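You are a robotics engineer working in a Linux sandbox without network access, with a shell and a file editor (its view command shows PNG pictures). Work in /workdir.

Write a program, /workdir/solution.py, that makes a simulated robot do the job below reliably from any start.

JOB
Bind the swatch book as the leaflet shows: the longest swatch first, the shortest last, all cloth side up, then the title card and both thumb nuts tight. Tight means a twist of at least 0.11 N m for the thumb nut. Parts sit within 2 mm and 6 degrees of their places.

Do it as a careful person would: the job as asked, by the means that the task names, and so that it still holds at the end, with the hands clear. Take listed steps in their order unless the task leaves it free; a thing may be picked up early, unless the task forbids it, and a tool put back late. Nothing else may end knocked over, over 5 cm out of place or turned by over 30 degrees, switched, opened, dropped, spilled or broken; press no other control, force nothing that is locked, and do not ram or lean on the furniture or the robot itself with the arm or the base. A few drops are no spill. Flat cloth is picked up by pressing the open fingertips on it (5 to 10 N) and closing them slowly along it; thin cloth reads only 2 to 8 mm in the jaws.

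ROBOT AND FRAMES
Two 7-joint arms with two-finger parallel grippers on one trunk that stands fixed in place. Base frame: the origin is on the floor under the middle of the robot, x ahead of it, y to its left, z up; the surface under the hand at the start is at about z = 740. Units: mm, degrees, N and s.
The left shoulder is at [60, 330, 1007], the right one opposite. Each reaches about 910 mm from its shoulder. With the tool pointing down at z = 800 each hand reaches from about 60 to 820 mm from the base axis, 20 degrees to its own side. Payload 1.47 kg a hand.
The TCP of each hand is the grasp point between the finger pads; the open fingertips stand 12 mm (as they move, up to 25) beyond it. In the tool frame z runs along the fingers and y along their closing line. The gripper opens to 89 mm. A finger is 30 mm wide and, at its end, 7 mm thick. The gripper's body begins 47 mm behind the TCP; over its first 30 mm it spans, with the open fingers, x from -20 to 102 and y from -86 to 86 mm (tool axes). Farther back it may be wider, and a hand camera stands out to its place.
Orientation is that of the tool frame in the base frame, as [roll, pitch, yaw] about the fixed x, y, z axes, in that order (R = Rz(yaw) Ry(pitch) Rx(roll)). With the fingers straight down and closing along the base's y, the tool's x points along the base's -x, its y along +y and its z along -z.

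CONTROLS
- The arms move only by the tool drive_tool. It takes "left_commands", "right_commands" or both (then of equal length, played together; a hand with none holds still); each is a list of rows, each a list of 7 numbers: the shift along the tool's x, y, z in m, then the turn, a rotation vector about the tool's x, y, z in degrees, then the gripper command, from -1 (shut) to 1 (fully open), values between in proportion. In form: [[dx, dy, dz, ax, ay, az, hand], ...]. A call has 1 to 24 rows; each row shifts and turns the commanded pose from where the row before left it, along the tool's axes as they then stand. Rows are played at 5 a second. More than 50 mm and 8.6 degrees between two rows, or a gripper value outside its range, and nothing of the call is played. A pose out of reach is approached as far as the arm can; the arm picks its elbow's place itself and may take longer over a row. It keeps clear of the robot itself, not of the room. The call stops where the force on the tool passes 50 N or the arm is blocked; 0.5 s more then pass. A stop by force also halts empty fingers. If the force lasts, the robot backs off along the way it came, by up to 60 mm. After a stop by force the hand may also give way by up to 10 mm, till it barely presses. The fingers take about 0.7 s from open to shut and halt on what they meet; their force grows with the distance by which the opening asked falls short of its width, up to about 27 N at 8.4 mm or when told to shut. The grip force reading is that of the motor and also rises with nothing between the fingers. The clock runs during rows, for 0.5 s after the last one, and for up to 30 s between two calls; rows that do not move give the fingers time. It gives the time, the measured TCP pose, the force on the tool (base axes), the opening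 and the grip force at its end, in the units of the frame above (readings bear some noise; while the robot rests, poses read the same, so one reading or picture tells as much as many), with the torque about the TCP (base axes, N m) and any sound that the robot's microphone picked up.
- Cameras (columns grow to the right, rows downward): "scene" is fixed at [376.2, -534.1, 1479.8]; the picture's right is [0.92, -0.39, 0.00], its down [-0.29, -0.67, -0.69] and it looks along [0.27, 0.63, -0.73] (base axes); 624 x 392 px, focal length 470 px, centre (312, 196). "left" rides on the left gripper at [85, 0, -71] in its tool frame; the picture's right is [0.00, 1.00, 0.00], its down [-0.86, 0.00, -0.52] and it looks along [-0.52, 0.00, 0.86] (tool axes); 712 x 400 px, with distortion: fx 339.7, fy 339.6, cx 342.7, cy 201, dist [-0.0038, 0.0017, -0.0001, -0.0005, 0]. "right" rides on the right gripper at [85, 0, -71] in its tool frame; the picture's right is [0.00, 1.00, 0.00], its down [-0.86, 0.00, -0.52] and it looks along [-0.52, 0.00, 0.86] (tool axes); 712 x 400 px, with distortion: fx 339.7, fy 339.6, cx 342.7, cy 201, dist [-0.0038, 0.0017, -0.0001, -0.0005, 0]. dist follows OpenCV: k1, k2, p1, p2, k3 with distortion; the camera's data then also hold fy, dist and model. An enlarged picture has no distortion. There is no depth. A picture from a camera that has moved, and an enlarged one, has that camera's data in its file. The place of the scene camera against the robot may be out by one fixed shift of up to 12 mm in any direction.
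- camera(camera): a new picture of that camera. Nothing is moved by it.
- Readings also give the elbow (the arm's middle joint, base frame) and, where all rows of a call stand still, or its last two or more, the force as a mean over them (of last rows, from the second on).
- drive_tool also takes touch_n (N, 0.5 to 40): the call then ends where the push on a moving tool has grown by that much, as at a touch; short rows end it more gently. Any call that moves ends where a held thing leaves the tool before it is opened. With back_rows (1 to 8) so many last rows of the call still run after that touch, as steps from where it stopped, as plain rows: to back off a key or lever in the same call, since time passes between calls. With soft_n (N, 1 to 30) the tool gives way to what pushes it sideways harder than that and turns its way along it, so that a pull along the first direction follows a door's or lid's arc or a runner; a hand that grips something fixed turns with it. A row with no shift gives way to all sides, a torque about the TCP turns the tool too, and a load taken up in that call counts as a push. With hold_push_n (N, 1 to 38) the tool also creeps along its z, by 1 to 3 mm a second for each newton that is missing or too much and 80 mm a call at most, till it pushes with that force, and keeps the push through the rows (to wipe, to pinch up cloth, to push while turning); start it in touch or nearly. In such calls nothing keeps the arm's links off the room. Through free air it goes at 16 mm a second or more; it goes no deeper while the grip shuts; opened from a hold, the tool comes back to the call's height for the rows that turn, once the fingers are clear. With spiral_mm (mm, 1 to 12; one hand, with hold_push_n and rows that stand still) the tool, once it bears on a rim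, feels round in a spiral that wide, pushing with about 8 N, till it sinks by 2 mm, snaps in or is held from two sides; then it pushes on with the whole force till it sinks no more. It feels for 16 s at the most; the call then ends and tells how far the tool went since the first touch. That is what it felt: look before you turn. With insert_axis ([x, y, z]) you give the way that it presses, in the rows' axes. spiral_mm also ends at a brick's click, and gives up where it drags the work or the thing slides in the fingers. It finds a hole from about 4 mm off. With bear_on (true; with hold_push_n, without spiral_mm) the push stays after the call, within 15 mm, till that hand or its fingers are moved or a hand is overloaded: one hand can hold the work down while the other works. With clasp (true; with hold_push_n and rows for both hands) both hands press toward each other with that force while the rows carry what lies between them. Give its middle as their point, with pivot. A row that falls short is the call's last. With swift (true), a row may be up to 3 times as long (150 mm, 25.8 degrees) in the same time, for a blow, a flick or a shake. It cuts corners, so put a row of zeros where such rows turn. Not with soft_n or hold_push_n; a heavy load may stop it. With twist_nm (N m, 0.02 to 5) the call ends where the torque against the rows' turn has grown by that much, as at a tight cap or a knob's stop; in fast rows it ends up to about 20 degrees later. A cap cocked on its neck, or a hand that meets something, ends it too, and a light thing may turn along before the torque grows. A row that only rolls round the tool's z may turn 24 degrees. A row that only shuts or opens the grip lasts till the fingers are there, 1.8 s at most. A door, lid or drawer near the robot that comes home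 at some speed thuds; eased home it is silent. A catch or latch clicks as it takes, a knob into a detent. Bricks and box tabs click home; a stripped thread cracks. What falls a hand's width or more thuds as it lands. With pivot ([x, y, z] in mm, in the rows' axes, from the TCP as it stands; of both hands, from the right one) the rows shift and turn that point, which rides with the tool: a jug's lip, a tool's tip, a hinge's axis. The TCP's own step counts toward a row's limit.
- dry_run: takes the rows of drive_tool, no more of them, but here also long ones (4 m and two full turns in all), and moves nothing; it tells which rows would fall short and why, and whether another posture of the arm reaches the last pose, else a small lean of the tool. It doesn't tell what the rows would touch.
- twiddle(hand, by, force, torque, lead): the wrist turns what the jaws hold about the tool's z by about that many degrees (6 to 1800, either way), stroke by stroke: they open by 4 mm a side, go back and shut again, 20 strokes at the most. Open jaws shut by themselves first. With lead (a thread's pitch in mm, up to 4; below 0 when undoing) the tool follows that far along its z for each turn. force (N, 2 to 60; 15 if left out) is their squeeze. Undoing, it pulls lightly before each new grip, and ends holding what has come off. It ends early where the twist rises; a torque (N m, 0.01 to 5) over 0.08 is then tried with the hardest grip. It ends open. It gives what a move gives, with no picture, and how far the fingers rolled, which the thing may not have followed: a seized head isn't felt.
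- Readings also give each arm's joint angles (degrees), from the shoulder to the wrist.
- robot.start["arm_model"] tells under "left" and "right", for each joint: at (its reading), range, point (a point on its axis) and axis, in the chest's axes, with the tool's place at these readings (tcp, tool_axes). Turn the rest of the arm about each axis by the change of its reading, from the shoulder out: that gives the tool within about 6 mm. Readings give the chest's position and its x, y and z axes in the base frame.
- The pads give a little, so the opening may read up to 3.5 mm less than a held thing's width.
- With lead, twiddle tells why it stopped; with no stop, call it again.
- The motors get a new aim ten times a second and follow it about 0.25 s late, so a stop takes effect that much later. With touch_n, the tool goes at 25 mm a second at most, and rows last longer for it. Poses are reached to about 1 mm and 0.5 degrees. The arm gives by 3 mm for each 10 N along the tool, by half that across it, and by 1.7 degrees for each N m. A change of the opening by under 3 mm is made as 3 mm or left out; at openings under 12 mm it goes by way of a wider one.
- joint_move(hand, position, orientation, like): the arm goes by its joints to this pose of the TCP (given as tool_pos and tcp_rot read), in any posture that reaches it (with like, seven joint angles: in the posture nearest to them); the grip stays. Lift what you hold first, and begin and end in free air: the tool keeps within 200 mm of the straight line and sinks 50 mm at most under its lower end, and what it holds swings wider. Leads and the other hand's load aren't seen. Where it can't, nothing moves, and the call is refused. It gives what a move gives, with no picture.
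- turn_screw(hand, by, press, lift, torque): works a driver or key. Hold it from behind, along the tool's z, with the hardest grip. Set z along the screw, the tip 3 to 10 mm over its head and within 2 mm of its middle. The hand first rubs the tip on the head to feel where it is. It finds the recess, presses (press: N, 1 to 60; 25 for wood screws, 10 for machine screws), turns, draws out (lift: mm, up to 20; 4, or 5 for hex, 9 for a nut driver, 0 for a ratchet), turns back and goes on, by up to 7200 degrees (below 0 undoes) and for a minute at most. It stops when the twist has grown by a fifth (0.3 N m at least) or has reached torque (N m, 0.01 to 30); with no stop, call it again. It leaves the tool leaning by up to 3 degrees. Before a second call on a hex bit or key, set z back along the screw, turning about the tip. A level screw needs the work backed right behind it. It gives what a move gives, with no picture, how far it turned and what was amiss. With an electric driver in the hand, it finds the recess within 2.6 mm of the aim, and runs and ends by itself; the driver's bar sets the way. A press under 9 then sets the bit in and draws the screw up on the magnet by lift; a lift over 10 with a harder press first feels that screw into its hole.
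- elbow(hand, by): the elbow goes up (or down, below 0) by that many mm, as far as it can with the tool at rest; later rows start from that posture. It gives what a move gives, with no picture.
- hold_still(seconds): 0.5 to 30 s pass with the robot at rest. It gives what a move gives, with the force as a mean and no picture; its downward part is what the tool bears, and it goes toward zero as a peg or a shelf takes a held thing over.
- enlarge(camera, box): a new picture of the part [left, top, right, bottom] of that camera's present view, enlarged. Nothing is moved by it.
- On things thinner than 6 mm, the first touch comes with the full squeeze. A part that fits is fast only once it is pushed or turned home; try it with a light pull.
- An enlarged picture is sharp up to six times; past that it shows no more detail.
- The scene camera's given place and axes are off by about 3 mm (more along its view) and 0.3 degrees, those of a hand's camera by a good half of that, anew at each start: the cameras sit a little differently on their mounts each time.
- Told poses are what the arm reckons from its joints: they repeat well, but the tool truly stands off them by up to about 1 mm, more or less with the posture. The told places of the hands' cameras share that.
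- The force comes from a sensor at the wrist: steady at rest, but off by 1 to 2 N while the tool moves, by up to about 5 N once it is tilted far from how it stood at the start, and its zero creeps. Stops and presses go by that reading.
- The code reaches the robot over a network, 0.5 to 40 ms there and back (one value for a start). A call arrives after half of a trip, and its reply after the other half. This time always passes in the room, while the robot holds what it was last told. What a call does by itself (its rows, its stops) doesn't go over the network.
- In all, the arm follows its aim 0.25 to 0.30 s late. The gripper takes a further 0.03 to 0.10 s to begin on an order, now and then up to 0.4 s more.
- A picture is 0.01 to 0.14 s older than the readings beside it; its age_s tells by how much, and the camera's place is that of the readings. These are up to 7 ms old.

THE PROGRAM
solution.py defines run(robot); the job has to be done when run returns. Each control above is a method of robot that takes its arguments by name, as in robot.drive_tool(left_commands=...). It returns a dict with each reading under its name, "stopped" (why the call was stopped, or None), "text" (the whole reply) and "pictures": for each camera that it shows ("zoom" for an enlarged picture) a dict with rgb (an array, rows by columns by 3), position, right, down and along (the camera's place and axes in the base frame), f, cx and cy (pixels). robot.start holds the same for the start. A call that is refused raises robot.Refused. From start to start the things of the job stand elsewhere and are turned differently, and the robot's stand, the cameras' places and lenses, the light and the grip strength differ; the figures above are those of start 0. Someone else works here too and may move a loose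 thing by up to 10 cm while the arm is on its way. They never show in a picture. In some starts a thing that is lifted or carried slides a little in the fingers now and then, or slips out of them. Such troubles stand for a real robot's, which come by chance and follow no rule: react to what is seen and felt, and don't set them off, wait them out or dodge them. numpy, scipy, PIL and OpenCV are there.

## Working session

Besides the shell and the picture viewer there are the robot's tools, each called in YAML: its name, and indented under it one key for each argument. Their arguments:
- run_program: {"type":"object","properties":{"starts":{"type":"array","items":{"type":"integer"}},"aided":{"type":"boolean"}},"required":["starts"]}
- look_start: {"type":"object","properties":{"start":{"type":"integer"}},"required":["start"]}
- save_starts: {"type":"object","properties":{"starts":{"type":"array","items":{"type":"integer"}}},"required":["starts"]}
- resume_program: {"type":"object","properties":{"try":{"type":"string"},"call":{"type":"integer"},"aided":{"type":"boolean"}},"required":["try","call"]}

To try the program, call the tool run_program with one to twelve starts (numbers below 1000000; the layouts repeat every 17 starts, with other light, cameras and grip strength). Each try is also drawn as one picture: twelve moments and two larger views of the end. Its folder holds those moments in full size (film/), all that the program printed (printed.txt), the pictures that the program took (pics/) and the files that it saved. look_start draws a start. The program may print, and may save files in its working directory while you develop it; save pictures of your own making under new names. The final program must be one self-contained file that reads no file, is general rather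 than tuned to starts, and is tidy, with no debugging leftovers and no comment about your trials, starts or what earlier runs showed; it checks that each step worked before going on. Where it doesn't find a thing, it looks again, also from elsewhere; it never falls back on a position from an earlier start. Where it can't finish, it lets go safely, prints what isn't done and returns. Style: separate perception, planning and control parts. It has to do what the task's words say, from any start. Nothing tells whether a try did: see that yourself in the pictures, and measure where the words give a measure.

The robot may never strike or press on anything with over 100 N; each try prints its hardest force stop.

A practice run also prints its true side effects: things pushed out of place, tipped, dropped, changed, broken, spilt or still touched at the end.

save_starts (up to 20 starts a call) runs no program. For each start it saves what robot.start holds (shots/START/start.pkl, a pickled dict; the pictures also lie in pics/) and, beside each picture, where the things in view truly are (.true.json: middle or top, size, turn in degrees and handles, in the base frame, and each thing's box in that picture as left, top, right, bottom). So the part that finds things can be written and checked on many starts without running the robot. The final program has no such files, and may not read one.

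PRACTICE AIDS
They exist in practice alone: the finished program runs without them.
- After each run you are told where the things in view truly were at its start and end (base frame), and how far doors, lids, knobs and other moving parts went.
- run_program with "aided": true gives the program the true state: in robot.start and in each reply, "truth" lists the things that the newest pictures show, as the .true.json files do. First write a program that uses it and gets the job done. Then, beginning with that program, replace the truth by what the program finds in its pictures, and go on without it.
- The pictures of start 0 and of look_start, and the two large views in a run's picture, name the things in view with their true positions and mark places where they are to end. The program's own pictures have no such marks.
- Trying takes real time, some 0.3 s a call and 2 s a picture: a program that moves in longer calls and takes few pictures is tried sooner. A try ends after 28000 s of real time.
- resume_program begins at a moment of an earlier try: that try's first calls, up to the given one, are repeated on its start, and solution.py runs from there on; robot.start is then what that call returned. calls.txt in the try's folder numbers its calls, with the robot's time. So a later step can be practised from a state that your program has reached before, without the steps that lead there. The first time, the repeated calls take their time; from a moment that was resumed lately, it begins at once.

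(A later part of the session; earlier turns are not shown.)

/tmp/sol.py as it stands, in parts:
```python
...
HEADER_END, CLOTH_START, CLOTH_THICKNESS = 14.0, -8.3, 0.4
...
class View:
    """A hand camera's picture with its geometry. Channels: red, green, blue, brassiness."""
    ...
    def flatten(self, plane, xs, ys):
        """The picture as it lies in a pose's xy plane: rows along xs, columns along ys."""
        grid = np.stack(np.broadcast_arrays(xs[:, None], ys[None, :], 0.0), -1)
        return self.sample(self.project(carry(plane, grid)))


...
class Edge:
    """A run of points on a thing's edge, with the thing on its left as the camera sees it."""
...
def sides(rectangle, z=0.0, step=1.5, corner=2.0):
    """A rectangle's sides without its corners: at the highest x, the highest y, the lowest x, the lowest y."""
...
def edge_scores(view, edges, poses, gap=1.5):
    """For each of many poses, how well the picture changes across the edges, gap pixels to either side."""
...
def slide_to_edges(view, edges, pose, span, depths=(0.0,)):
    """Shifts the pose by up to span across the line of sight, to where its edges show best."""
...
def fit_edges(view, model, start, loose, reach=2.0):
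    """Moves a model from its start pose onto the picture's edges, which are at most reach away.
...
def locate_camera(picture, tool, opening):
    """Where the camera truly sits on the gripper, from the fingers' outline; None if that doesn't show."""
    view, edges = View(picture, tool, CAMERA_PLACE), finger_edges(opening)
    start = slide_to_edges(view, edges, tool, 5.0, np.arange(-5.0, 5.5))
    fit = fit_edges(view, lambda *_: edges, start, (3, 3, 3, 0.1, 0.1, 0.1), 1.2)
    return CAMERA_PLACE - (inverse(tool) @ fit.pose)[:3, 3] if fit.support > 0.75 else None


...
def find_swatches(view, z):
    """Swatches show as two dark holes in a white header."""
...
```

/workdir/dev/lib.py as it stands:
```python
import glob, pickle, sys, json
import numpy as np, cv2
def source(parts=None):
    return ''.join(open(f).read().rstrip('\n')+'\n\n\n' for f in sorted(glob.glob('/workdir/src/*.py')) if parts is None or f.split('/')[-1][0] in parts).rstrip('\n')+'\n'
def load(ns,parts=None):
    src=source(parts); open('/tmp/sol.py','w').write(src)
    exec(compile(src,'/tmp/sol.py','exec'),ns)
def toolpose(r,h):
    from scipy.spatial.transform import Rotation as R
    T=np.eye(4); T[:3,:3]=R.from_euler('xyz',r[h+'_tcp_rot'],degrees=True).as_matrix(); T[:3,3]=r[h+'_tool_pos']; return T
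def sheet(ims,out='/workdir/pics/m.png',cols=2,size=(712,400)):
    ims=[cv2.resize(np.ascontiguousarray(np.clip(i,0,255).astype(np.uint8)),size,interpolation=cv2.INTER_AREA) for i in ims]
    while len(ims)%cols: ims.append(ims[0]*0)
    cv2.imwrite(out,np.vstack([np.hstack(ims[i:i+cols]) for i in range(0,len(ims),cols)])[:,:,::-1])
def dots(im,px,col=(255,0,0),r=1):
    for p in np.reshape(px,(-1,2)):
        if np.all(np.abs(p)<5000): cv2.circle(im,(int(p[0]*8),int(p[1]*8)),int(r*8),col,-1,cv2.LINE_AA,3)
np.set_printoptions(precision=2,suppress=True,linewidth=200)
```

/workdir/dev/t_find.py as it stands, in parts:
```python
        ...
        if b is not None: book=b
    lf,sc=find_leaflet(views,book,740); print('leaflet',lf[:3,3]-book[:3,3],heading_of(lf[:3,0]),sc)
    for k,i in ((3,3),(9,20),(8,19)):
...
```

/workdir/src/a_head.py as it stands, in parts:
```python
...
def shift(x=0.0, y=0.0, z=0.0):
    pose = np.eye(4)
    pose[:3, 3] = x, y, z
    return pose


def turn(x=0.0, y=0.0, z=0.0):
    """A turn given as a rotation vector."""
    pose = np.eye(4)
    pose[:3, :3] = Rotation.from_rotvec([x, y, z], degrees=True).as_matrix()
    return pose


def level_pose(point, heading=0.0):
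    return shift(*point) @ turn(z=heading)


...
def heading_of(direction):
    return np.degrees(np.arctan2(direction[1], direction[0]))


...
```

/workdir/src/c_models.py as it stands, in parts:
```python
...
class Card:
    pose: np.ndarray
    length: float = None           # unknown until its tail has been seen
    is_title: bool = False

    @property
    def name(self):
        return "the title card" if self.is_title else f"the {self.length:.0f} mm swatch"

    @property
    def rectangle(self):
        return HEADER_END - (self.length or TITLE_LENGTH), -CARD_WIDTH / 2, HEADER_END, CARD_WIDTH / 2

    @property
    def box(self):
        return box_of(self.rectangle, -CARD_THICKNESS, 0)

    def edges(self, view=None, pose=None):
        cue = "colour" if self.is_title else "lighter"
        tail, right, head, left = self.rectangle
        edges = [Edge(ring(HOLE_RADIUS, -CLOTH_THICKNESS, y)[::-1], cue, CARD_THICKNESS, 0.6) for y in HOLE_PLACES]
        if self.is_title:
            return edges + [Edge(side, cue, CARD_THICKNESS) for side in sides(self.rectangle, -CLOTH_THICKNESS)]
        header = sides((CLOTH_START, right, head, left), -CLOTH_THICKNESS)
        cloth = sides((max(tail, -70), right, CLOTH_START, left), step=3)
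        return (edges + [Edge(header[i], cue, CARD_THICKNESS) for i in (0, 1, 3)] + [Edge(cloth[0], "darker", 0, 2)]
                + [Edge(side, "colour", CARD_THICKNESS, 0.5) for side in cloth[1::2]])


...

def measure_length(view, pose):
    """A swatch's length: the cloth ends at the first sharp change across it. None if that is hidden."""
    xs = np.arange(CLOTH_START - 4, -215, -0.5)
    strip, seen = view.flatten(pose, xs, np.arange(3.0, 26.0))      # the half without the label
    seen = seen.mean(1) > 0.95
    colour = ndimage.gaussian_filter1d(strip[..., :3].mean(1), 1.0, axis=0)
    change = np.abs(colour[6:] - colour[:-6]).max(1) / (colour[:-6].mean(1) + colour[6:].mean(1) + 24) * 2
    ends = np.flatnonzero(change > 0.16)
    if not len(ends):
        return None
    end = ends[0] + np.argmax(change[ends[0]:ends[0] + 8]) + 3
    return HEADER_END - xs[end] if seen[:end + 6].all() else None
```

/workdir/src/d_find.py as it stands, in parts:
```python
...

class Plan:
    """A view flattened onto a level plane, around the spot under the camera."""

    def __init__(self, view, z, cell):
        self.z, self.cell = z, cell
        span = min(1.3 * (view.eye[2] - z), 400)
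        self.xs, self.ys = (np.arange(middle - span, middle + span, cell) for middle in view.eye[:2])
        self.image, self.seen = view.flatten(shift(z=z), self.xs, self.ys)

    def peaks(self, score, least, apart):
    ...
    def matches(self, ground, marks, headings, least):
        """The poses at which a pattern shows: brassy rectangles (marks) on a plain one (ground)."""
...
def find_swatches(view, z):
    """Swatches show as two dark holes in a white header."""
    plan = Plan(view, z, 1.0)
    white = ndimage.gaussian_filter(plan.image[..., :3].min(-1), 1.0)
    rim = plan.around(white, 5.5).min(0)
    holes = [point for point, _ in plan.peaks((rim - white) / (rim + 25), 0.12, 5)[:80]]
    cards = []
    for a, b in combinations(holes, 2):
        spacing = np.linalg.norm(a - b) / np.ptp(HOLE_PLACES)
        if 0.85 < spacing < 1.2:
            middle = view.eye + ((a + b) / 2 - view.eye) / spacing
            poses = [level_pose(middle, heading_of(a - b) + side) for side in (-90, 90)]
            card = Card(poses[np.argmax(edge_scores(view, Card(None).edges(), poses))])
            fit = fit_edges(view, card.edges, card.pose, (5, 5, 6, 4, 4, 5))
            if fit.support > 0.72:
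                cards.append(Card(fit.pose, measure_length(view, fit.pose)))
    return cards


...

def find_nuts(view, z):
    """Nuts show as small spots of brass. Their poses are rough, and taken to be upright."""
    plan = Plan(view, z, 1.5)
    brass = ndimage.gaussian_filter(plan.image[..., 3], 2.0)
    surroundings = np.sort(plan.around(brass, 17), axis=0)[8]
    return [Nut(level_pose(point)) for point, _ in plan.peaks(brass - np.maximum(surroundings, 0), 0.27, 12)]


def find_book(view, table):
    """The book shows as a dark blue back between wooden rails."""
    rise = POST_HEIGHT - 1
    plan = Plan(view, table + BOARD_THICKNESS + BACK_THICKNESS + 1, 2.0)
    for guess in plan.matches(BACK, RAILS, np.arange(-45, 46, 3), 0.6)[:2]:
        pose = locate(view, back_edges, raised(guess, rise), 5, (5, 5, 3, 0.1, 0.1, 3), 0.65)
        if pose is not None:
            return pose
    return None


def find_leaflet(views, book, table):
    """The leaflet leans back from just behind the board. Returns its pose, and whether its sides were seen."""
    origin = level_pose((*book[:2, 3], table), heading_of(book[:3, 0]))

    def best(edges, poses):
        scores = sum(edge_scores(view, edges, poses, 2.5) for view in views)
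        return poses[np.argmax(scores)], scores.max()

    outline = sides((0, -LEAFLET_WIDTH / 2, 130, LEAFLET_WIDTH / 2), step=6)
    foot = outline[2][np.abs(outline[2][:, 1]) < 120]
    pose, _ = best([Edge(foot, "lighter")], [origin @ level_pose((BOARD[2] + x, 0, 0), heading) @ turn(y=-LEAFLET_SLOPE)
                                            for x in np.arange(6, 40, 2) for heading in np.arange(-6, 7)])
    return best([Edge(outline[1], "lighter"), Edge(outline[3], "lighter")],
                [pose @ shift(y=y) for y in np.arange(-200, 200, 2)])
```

View /workdir/pics/m.png

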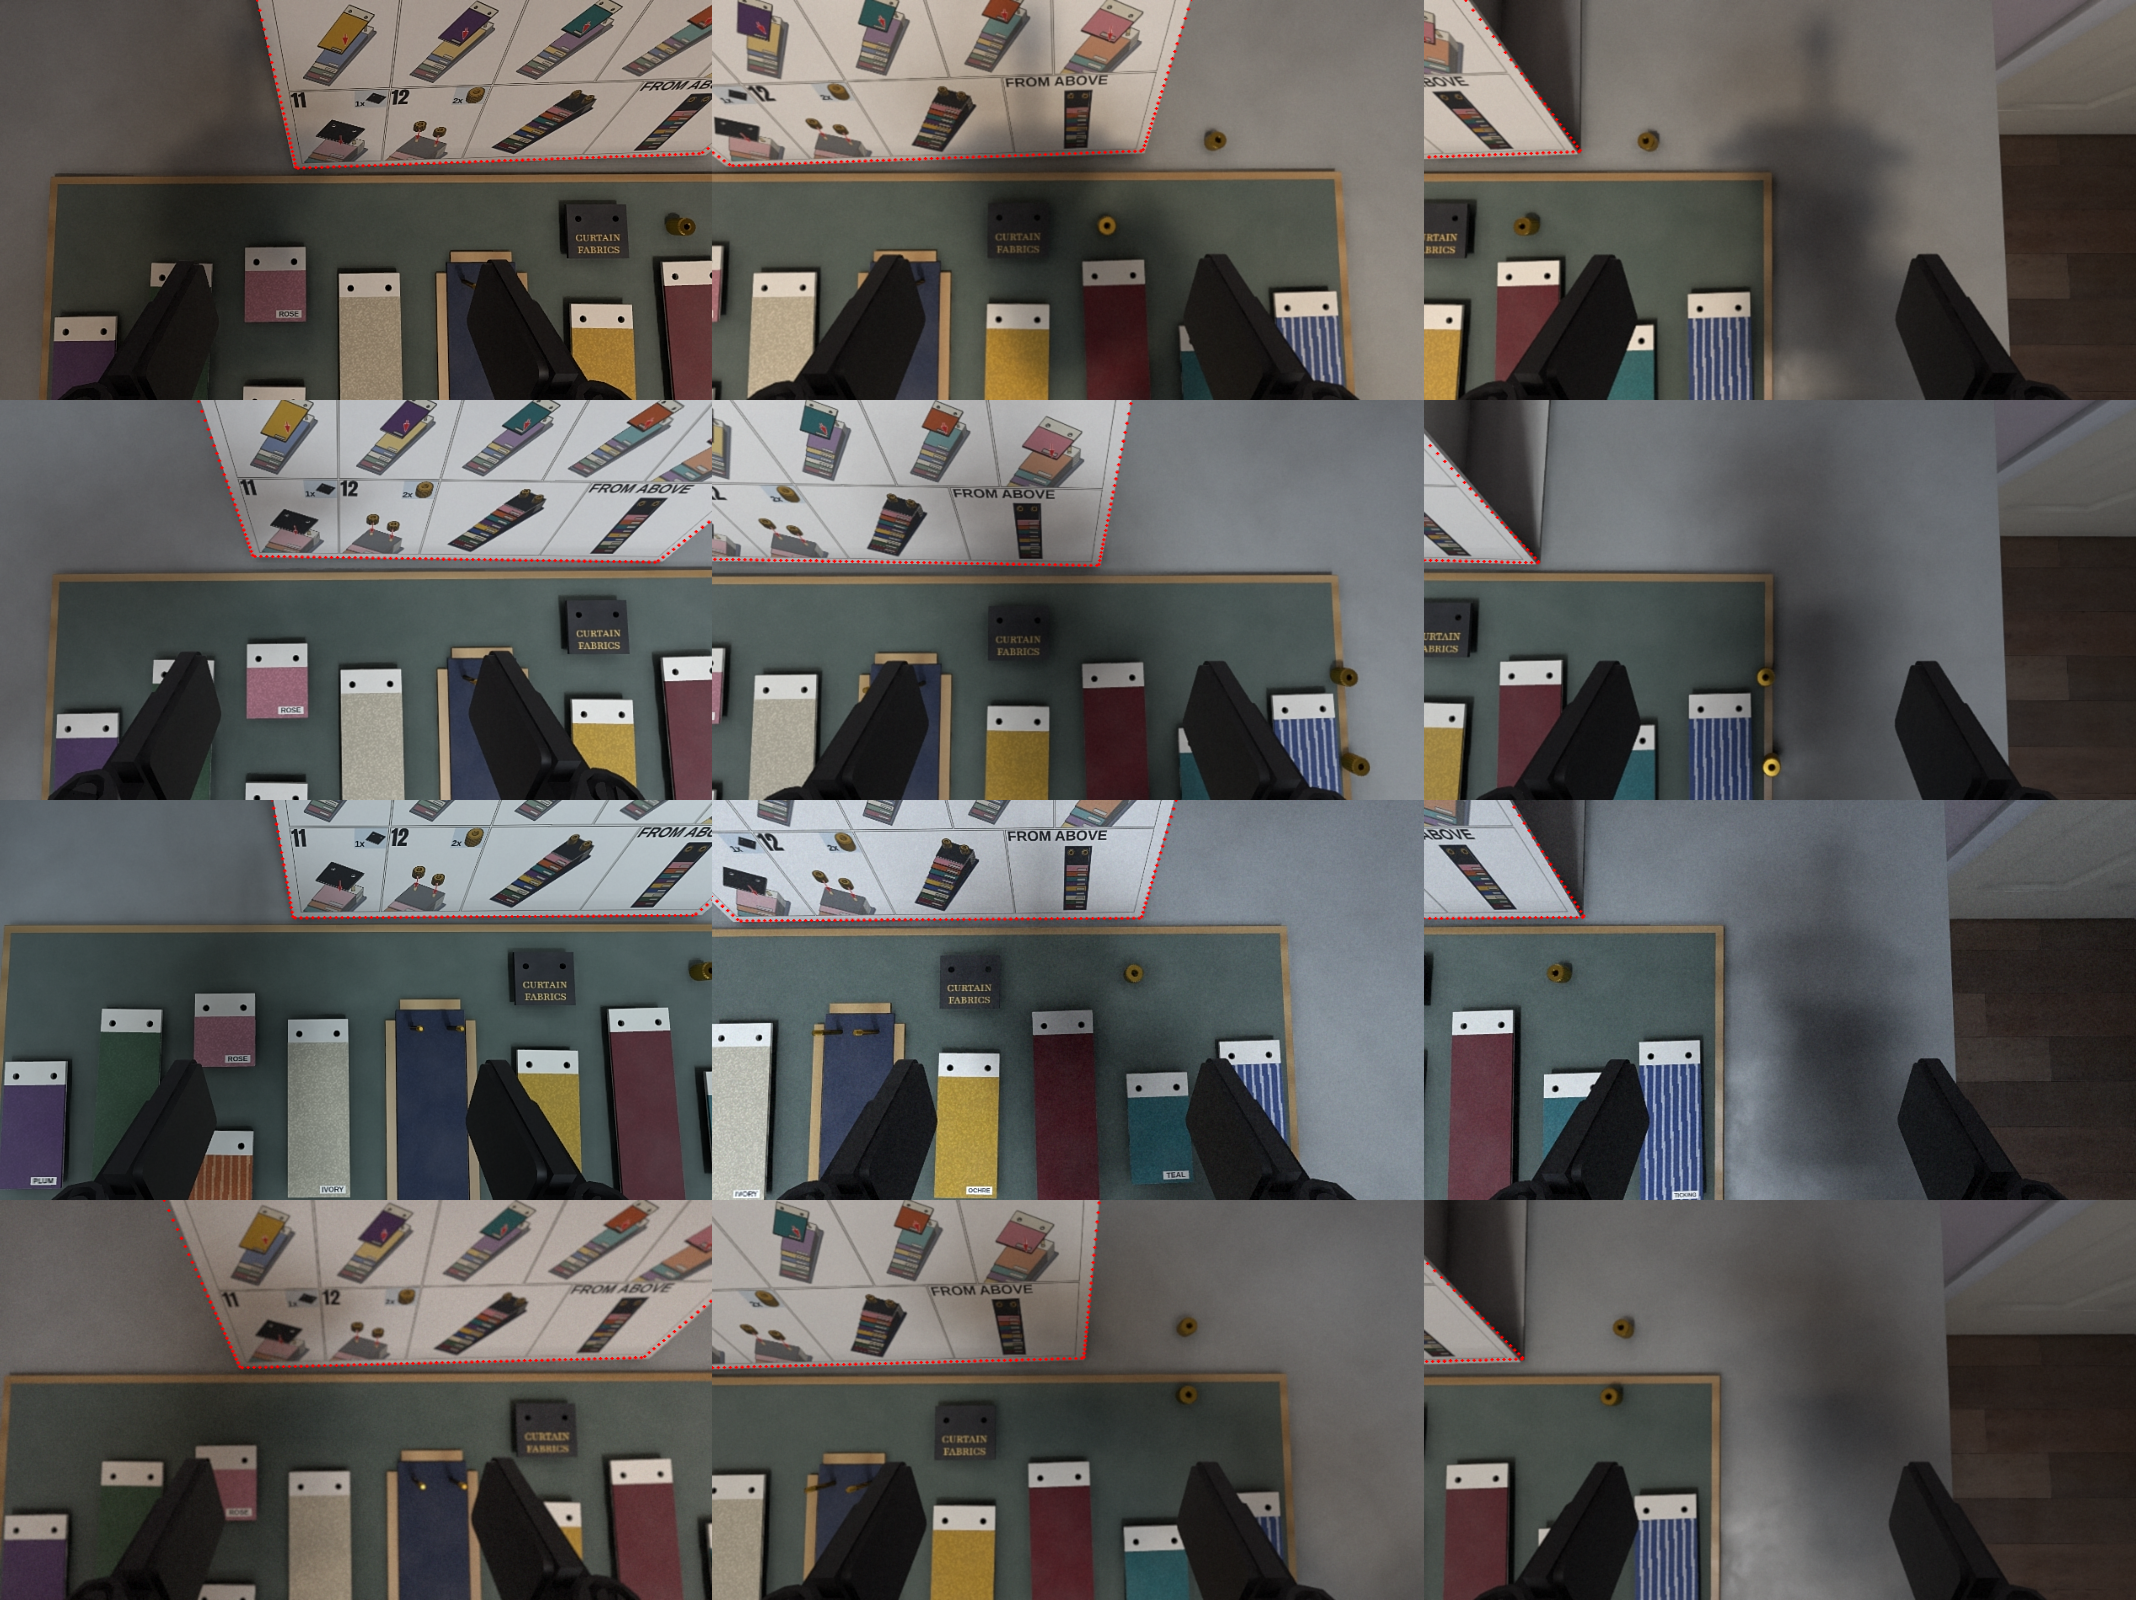

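```bash
cd /workdir && python3 - <<'EOF'
s=open('src/c_models.py').read()
a=s.index("def measure_length")
s=s[:a]+'''def measure_length(view, pose):
    """A swatch's length, or None if its tail is hidden. The cloth ends at the first sharp change across it;
    a faint change counts only where the white label lies just before it."""
    xs = np.arange(CLOTH_START - 4, -230, -1.0)
    strip, seen = view.flatten(pose, xs, np.arange(-24.0, 25.0))
    label_side, plain_side = strip[:, :21, :3].mean(1), strip[:, -21:, :3].mean(1)
    level = plain_side.mean(1) + 12
    lighter = (label_side - plain_side).mean(1) / level
    places = np.arange(24, len(xs) - 4)
    change = np.array([np.abs(plain_side[i - 3:i].mean(0) - plain_side[i + 1:i + 4].mean(0)).max() / level[i - 2]
                       for i in places])
    label = np.array([lighter[i - 10:i - 4].mean() - max(lighter[i - 22:i - 14].mean(), lighter[i - 1:i + 2].mean())
                      for i in places])
    ends = np.flatnonzero((change > 0.25) | ((change > 0.04) & (label > 0.25)))
    if not len(ends):
        return None
    end = places[ends[0] + np.argmax(change[ends[0]:ends[0] + 6])]
    return HEADER_END - xs[end] if seen[:end + 4].mean(1).min() > 0.9 else None
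'''
s=s.replace('''    is_title: bool = False
''','''    is_title: bool = False
    sharpness: float = 0.0         # how well it showed where its pose was taken
''')
open('src/c_models.py','w').write(s)
s=open('src/d_find.py').read()
s=s.replace('''        self.xs, self.ys = (np.arange(middle - span, middle + span, cell) for middle in view.eye[:2])
        self.image, self.seen = view.flatten(shift(z=z), self.xs, self.ys)
''','''        xs, ys = (np.arange(middle - span, middle + span, 10.0) for middle in view.eye[:2])
        rows, columns = np.nonzero(view.flatten(shift(z=z), xs, ys)[1])
        self.xs, self.ys = (np.arange(part.min() - 10, part.max() + 10, cell) for part in (xs[rows], ys[columns]))
        self.image, self.seen = view.flatten(shift(z=z), self.xs, self.ys)
''').replace("class Plan:","class TopView:").replace("Plan(view","TopView(view").replace("plan.","top.").replace("plan =","top =")
a=s.index("        if 0.85 < spacing"); b=s.index("def find_nuts")
s=s[:a]+'''        if 0.85 < spacing < 1.25:
            middle = view.eye + ((a + b) / 2 - view.eye) / (spacing if abs(spacing - 1) > 0.045 else 1)
            poses = [level_pose(middle, heading_of(a - b) + side) for side in (-90, 90)]
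            card = Card(poses[np.argmax(edge_scores(view, Card(None).edges(), poses))])
            fit = fit_edges(view, card.edges, card.pose, (5, 5, 5, 3, 3, 5))
            if fit.support > 0.72:
                cards.append(Card(fit.pose, measure_length(view, fit.pose), False, sharpness(view, fit)))
    return cards


def find_title(view, z):
    """The title card shows as two lines of gold on black."""
    title = Card(None, TITLE_LENGTH, True)
    lines = [(low, -21, high, 21) for low, high in TITLE_LINES]
    for guess in TopView(view, z, 2.0).matches(title.rectangle, lines, np.arange(0, 360, 10), 0.6)[:3]:
        blank = view.flatten(guess, np.arange(-11.0, 11.0), np.arange(-11.0, 11.0))[0][..., :3].mean((0, 1))
        text = view.flatten(guess, np.arange(*TITLE_LINES[0]), np.arange(-18.0, 18.0))[0][..., 0].mean()
        if text > 1.15 * blank.max() and blank.min() > 0.55 * blank.max():
            start = slide_to_edges(view, title.edges(), guess, 3)
            fit = fit_edges(view, title.edges, start, (4, 4, 3, 3, 3, 6))
            if fit.support > 0.6:
                return [Card(fit.pose, TITLE_LENGTH, True, sharpness(view, fit))]
    return []


def sharpness(view, fit):
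    """Near things that are seen from straight above, and wholly, are placed best."""
    sight = view.eye - fit.pose[:3, 3]
    return fit.support ** 2 * sight[2] / (sight @ sight)


'''+s[b:]
s=s.replace("BACK_THICKNESS + 1, 2.0)","BACK_THICKNESS + 1, 3.0)").replace("np.arange(-45, 46, 3), 0.6)","np.arange(-45, 46, 3), 0.55)").replace("(5, 5, 3, 0.1, 0.1, 3), 0.65)","(5, 5, 0.2, 0.1, 0.1, 3), 0.65)")
a=s.index("def find_leaflet")
s=s[:a]+'''def find_leaflet(views, book, table):
    """The leaflet leans back from just behind the board: first its foot is sought, then its sides."""
    def best(runs, poses):
        edges = [Edge(run, "lighter") for run in runs]
        return poses[np.argmax(sum(edge_scores(view, edges, poses, 2.5) for view in views))]

    _, left, foot, right = sides((0, -LEAFLET_WIDTH / 2, 130, LEAFLET_WIDTH / 2), step=6)
    behind = level_pose((*book[:2, 3], table), heading_of(book[:3, 0])) @ shift(x=BOARD[2])
    pose = best([foot[np.abs(foot[:, 1]) < 120]], [behind @ shift(x) @ turn(z=heading) @ turn(y=-LEAFLET_SLOPE)
                                                   for x in range(6, 40, 2) for heading in range(-6, 7)])
    return best([left, right], [pose @ shift(y=y) for y in range(-200, 200, 2)])
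'''
open('src/d_find.py','w').write(s)
s=open('dev/t_find.py').read()
s=s.replace("lf,sc=find_leaflet(views,book,740); print('leaflet',lf[:3,3]-book[:3,3],heading_of(lf[:3,0]),sc)","lf=find_leaflet(views,book,740); print('leaflet',lf[:3,3]-book[:3,3],heading_of(lf[:3,0]))")
open('dev/t_find.py','w').write(s)
EOF
time python3 dev/t_find.py | sed 's/| nuts.*| book/| book/'
```

```text
1 0 86.0:86(1,-1) | book None [0.12 0.52 0.05 0.36]
1 1 118.0:118(0,-1) 182.0:-(0,-1) 70.0:70(0,-1) 86.0:-(0,-1) 166.0:167(1,-1) | book None [0.23 0.55 0.04 0.37]
1 2 70.0:-(0,-1) 118.0:-(0,-0) 166.0:-(1,-1) | book None [0.14 0.42 0.03 0.35]
1 3 166.0:-(0,-1) 134.0:-(1,-1) 70.0:70(1,-0) 118.0:-(0,0) 52:52(1,-0) | book None [0.59 0.61 0.08 0.37]
1 4 166.0:167(0,-1) 86.0:86(0,0) 134.0:134(1,0) 70.0:70(1,-1) 182.0:-(1,-1) 118.0:118(1,0) 52:52(1,0) | book (array([ 0.43,  1.33, 20.29]), np.float64(0.5)) [0.3  0.53 0.03 0.55]
1 5 86.0:86(1,-1) | book None [0.13 0.67 0.04 0.41]
1 17  | book None [0.06 0.62 0.03 0.32]
1 18 150.0:149(1,1) 102.0:-(1,2) 198.0:-(1,2) | book None [0.15 0.51 0.09 0.44]
1 19 150.0:-(1,1) 198.0:-(1,1) 52:52(8,-1) | book None [0.18 0.5  0.02 0.42]
1 20 134.0:-(1,1) 150.0:-(1,1) 166.0:-(1,-0) 198.0:-(1,2) 52:52(0,1) | book None [0.54 0.52 0.05 0.37]
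1 21 134.0:132(0,2) 150.0:-(1,1) 102.0:-(1,2) 198.0:197(1,2) 166.0:166(1,1) 52:52(0,3) | book None [0.23 0.49 0.04 0.39]
1 22  | book None [0.06 0.99 0.07 0.35]
leaflet [120.65 -25.05 -50.29] 1.4501615641764254
2 0 86.0:86(1,-1) | book None [0.09 0.61 0.03 0.39]
2 1 182.0:-(1,1) 118.0:117(1,1) 70.0:70(1,-1) 86.0:-(1,-0) 166.0:166(1,-1) | book None [0.26 0.79 0.04 0.41]
2 2 118.0:-(1,1) 70.0:-(1,1) 166.0:-(1,-0) | book None [0.4  0.74 0.07 0.6 ]
2 3 166.0:-(1,1) 70.0:70(1,1) 134.0:-(2,0) 118.0:-(1,0) 52:52(2,0) | book None [0.5  0.51 0.03 0.48]
2 4 166.0:165(1,0) 86.0:85(0,0) 70.0:70(1,1) 182.0:-(0,1) 134.0:133(1,1) 118.0:117(1,1) 52:52(1,-1) | book (array([ 1.45,  1.27, 20.29]), np.float64(0.4)) [0.3  0.62 0.03 0.41]
2 5 86.0:86(0,-0) | book None [0.08 0.46 0.03 0.4 ]
2 17  | book None [0.05 0.53 0.03 0.38]
2 18 198.0:-(0,0) 150.0:150(0,0) 102.0:-(0,-0) | book None [0.22 0.51 0.03 0.32]
2 19 150.0:-(0,1) 198.0:-(0,0) 52:52(1,-0) | book None [0.15 0.57 0.03 0.4 ]
2 20 134.0:-(0,1) 198.0:-(1,1) 150.0:-(0,0) 166.0:-(1,0) 52:52(0,4) | book None [0.34 0.56 0.04 0.32]
2 21 166.0:166(1,-1) 134.0:133(0,1) 102.0:-(1,0) 150.0:151(0,0) 198.0:198(0,0) 52:52(1,2) | book (array([-0.15, -0.21, 20.29]), np.float64(-0.3)) [0.35 0.91 0.08 0.52]
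2 22  | book None [0.09 0.68 0.04 0.43]
leaflet [120.45  19.38 -50.29] -1.2923576193444972
7 0  | book None [0.07 0.63 0.04 0.4 ]
7 1 86.0:-(1,-0) 182.0:182(1,-0) 70.0:70(1,-1) 118.0:117(1,-1) 166.0:167(2,-1) | book None [0.34 0.74 0.04 0.4 ]
7 2 70.0:-(1,-1) 166.0:-(2,-1) 182.0:-(1,-1) 118.0:117(1,0) | book None [0.22 0.56 0.03 0.41]
7 3 134.0:-(1,-1) 166.0:-(1,-1) 198.0:-(1,-0) 118.0:-(1,-1) 182.0:-(1,-2) 70.0:-(1,-1) 52:52(1,2) | book (array([ 1.39, -0.15, 20.17]), np.float64(-0.0)) [0.5  0.66 0.06 0.6 ]
7 4 134.0:134(1,0) 86.0:-(1,-1) 198.0:198(1,0) 182.0:181(1,-1) 166.0:165(1,-0) 70.0:70(1,-1) 118.0:-(1,-1) 52:52(0,2) | book (array([ 1.62, -0.14, 20.21]), np.float64(-0.1)) [0.32 0.73 0.03 0.43]
7 5  | book None [0.07 0.52 0.03 0.4 ]
7 17  | book None [0.13 0.66 0.06 0.34]
7 18 150.0:150(1,-0) 102.0:102(2,-1) 198.0:199(2,0) | book None [0.16 0.63 0.03 0.71]
7 19 150.0:-(1,-1) 198.0:-(0,1) | book None [0.12 0.66 0.02 0.35]
7 20 134.0:-(1,0) 150.0:-(1,-1) 166.0:-(1,-1) 102.0:-(1,-0) 198.0:-(1,1) 52:52(0,3) | book None [0.46 0.57 0.04 0.43]
7 21 150.0:-(1,-0) 134.0:134(1,-1) 102.0:102(1,-1) 198.0:197(1,-0) 52:52(2,2) | book (array([ 0.02,  1.57, 20.02]), np.float64(0.3)) [0.26 0.52 0.03 0.41]
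7 22  | book None [0.08 0.8  0.05 0.39]
leaflet [116.36 -73.43 -50.02] 0.2829276314019244
11 0 86.0:86(1,1) | book None [0.09 0.49 0.04 0.42]
11 1 182.0:180(1,3) 70.0:70(2,3) 166.0:165(2,1) 118.0:115(2,3) | book (array([-10.3 , 387.25,  20.71]), np.float64(0.1)) [0.18 0.59 0.04 0.41]
11 2 182.0:-(2,4) 118.0:-(2,2) 166.0:-(2,1) | book (array([ 79.54, 387.4 ,  20.6 ]), np.float64(0.2)) [0.36 0.47 0.04 0.58]
11 3 166.0:-(2,2) 198.0:-(3,3) 118.0:-(1,2) 182.0:-(2,3) 52:52(1,-1) | book None [0.4  0.64 0.03 0.43]
11 4 166.0:165(1,1) 70.0:70(1,2) 134.0:-(2,2) 198.0:196(4,3) 182.0:-(1,3) 118.0:115(1,2) 52:52(6,-2) | book None [0.27 0.66 0.04 0.4 ]
11 5 86.0:86(0,3) | book None [0.1  0.63 0.05 0.47]
11 17  | book None [0.05 0.54 0.04 0.38]
11 18 150.0:148(1,2) 102.0:-(1,2) 198.0:198(1,1) | book None [0.16 0.58 0.04 0.33]
11 19 150.0:-(1,1) 198.0:-(3,2) | book None [0.12 0.54 0.02 0.39]
11 20 134.0:-(1,0) 102.0:-(2,2) 198.0:-(1,-0) 52:52(0,1) | book None [0.29 0.49 0.03 0.39]
11 21 102.0:101(2,1) 134.0:133(1,1) 198.0:197(1,0) 150.0:-(2,0) 52:52(2,5) | book (array([ 0.72, -0.87, 20.31]), np.float64(0.5)) [0.25 0.58 0.03 0.36]
11 22  | book None [0.06 0.64 0.04 0.42]
leaflet [118.41 -15.03 -50.31] 1.468716840616151
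real	1m9.776s
user	1m1.063s
sys	0m0.972s
```

```bash
cd /workdir && cat > dev/t_len.py <<'EOF'
import sys; sys.path.insert(0,'dev')
from lib import *
load(globals(),'abcd')
ims=[]
for run,s in (('008_start1',1),('008_start2',2),('008_start7',7),('008_start11',11)):
    L=pickle.load(open(f'runs/{run}/log.pkl','rb'))
    TT=json.load(open(glob.glob(f'shots/{s}/pics/*scene*.true.json')[0]))['things']
    g=[t for t in TT if max(t['size'])==182][0]
    for i in (1,4):
        tag,p,r,t=L[i]; h='left'; T=toolpose(r,h)
        v=View(p,T,locate_camera(p,T,r[h+'_width']),r[h+'_width'])
        for c in find_swatches(v,760):
            if abs(c.pose[1,3]-g['centre'][1])<10:
                xs = np.arange(CLOTH_START - 4, -230, -1.0)
                strip, seen = v.flatten(c.pose, xs, np.arange(-24.0, 25.0))
                label_side, plain_side = strip[:, :21, :3].mean(1), strip[:, -21:, :3].mean(1)
                level = plain_side.mean(1) + 12
                lighter = (label_side - plain_side).mean(1) / level
                places = np.arange(24, len(xs) - 4)
                change = np.array([np.abs(plain_side[i - 3:i].mean(0) - plain_side[i + 1:i + 4].mean(0)).max() / level[i - 2] for i in places])
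                print(s,i,c.length,'change',change[128:137],change[:110].max(),'lighter',lighter[142:160],'seen',seen[150:162].mean(1).min(), seen[:150].mean(1).min())
                ims.append(np.clip(strip[...,:3]*1.5*(0.4+0.6*seen[...,None]),0,255))
sheet(ims,cols=8,size=(49*4,218*4))
EOF
python3 dev/t_len.py
```

```text
1 1 None change [0.02 0.02 0.04 0.13 0.21 0.25 0.21 0.13 0.06] 0.030522272 lighter [-0.4  -0.4  -0.41 -0.41 -0.3  -0.12 -0.08 -0.16 -0.22 -0.23 -0.2  -0.13 -0.29 -0.41 -0.46 -0.49 -0.53 -0.54] seen 0.5306122448979592 0.5714285714285714
1 4 None change [0.01 0.02 0.02 0.01 0.01 0.02 0.03 0.04 0.06] 0.12820095 lighter [0.26 0.26 0.28 0.28 0.27 0.27 0.27 0.25 0.25 0.25 0.24 0.24 0.24 0.25 0.25 0.25 0.25 0.24] seen 0.0 0.0
2 1 None change [0.01 0.04 0.09 0.14 0.16 0.15 0.11 0.09 0.08] 0.022317123 lighter [-0.41 -0.41 -0.4  -0.34 -0.15 -0.08 -0.15 -0.21 -0.24 -0.22 -0.18 -0.2  -0.36 -0.45 -0.48 -0.49 -0.51 -0.52] seen 0.5306122448979592 0.5510204081632653
2 4 None change [0.   0.01 0.02 0.04 0.05 0.05 0.05 0.04 0.03] 0.15976891 lighter [0.17 0.17 0.17 0.16 0.16 0.16 0.18 0.18 0.18 0.17 0.17 0.17 0.17 0.17 0.16 0.14 0.12 0.12] seen 0.0 0.0
7 1 182.3 change [0.01 0.06 0.12 0.18 0.19 0.15 0.1  0.06 0.05] 0.031414352 lighter [0.02 0.01 0.11 0.88 1.6  1.41 1.29 1.27 1.26 1.57 1.53 0.69 0.12 0.05 0.04 0.03 0.02 0.03] seen 1.0 1.0
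7 4 181.3 change [0.02 0.07 0.13 0.16 0.15 0.11 0.07 0.06 0.06] 0.027886447 lighter [0.01 0.01 0.15 0.92 1.54 0.99 1.07 1.01 1.01 1.57 1.44 0.47 0.09 0.07 0.06 0.04 0.05 0.05] seen 1.0 1.0
11 1 180.3 change [0.08 0.14 0.17 0.17 0.13 0.09 0.06 0.05 0.05] 0.037817273 lighter [0.23 0.58 1.08 1.46 1.54 1.46 1.41 1.47 1.52 1.29 0.82 0.38 0.15 0.08 0.07 0.07 0.06 0.06] seen 1.0 1.0
11 4 None change [0.11 0.16 0.18 0.16 0.11 0.07 0.04 0.04 0.04] 0.03854756 lighter [-0.03  0.18  0.38  0.41  0.33  0.26  0.23  0.24  0.21  0.08 -0.11 -0.25 -0.32 -0.36 -0.38 -0.4  -0.41 -0.43] seen 0.40816326530612246 0.5918367346938775
```

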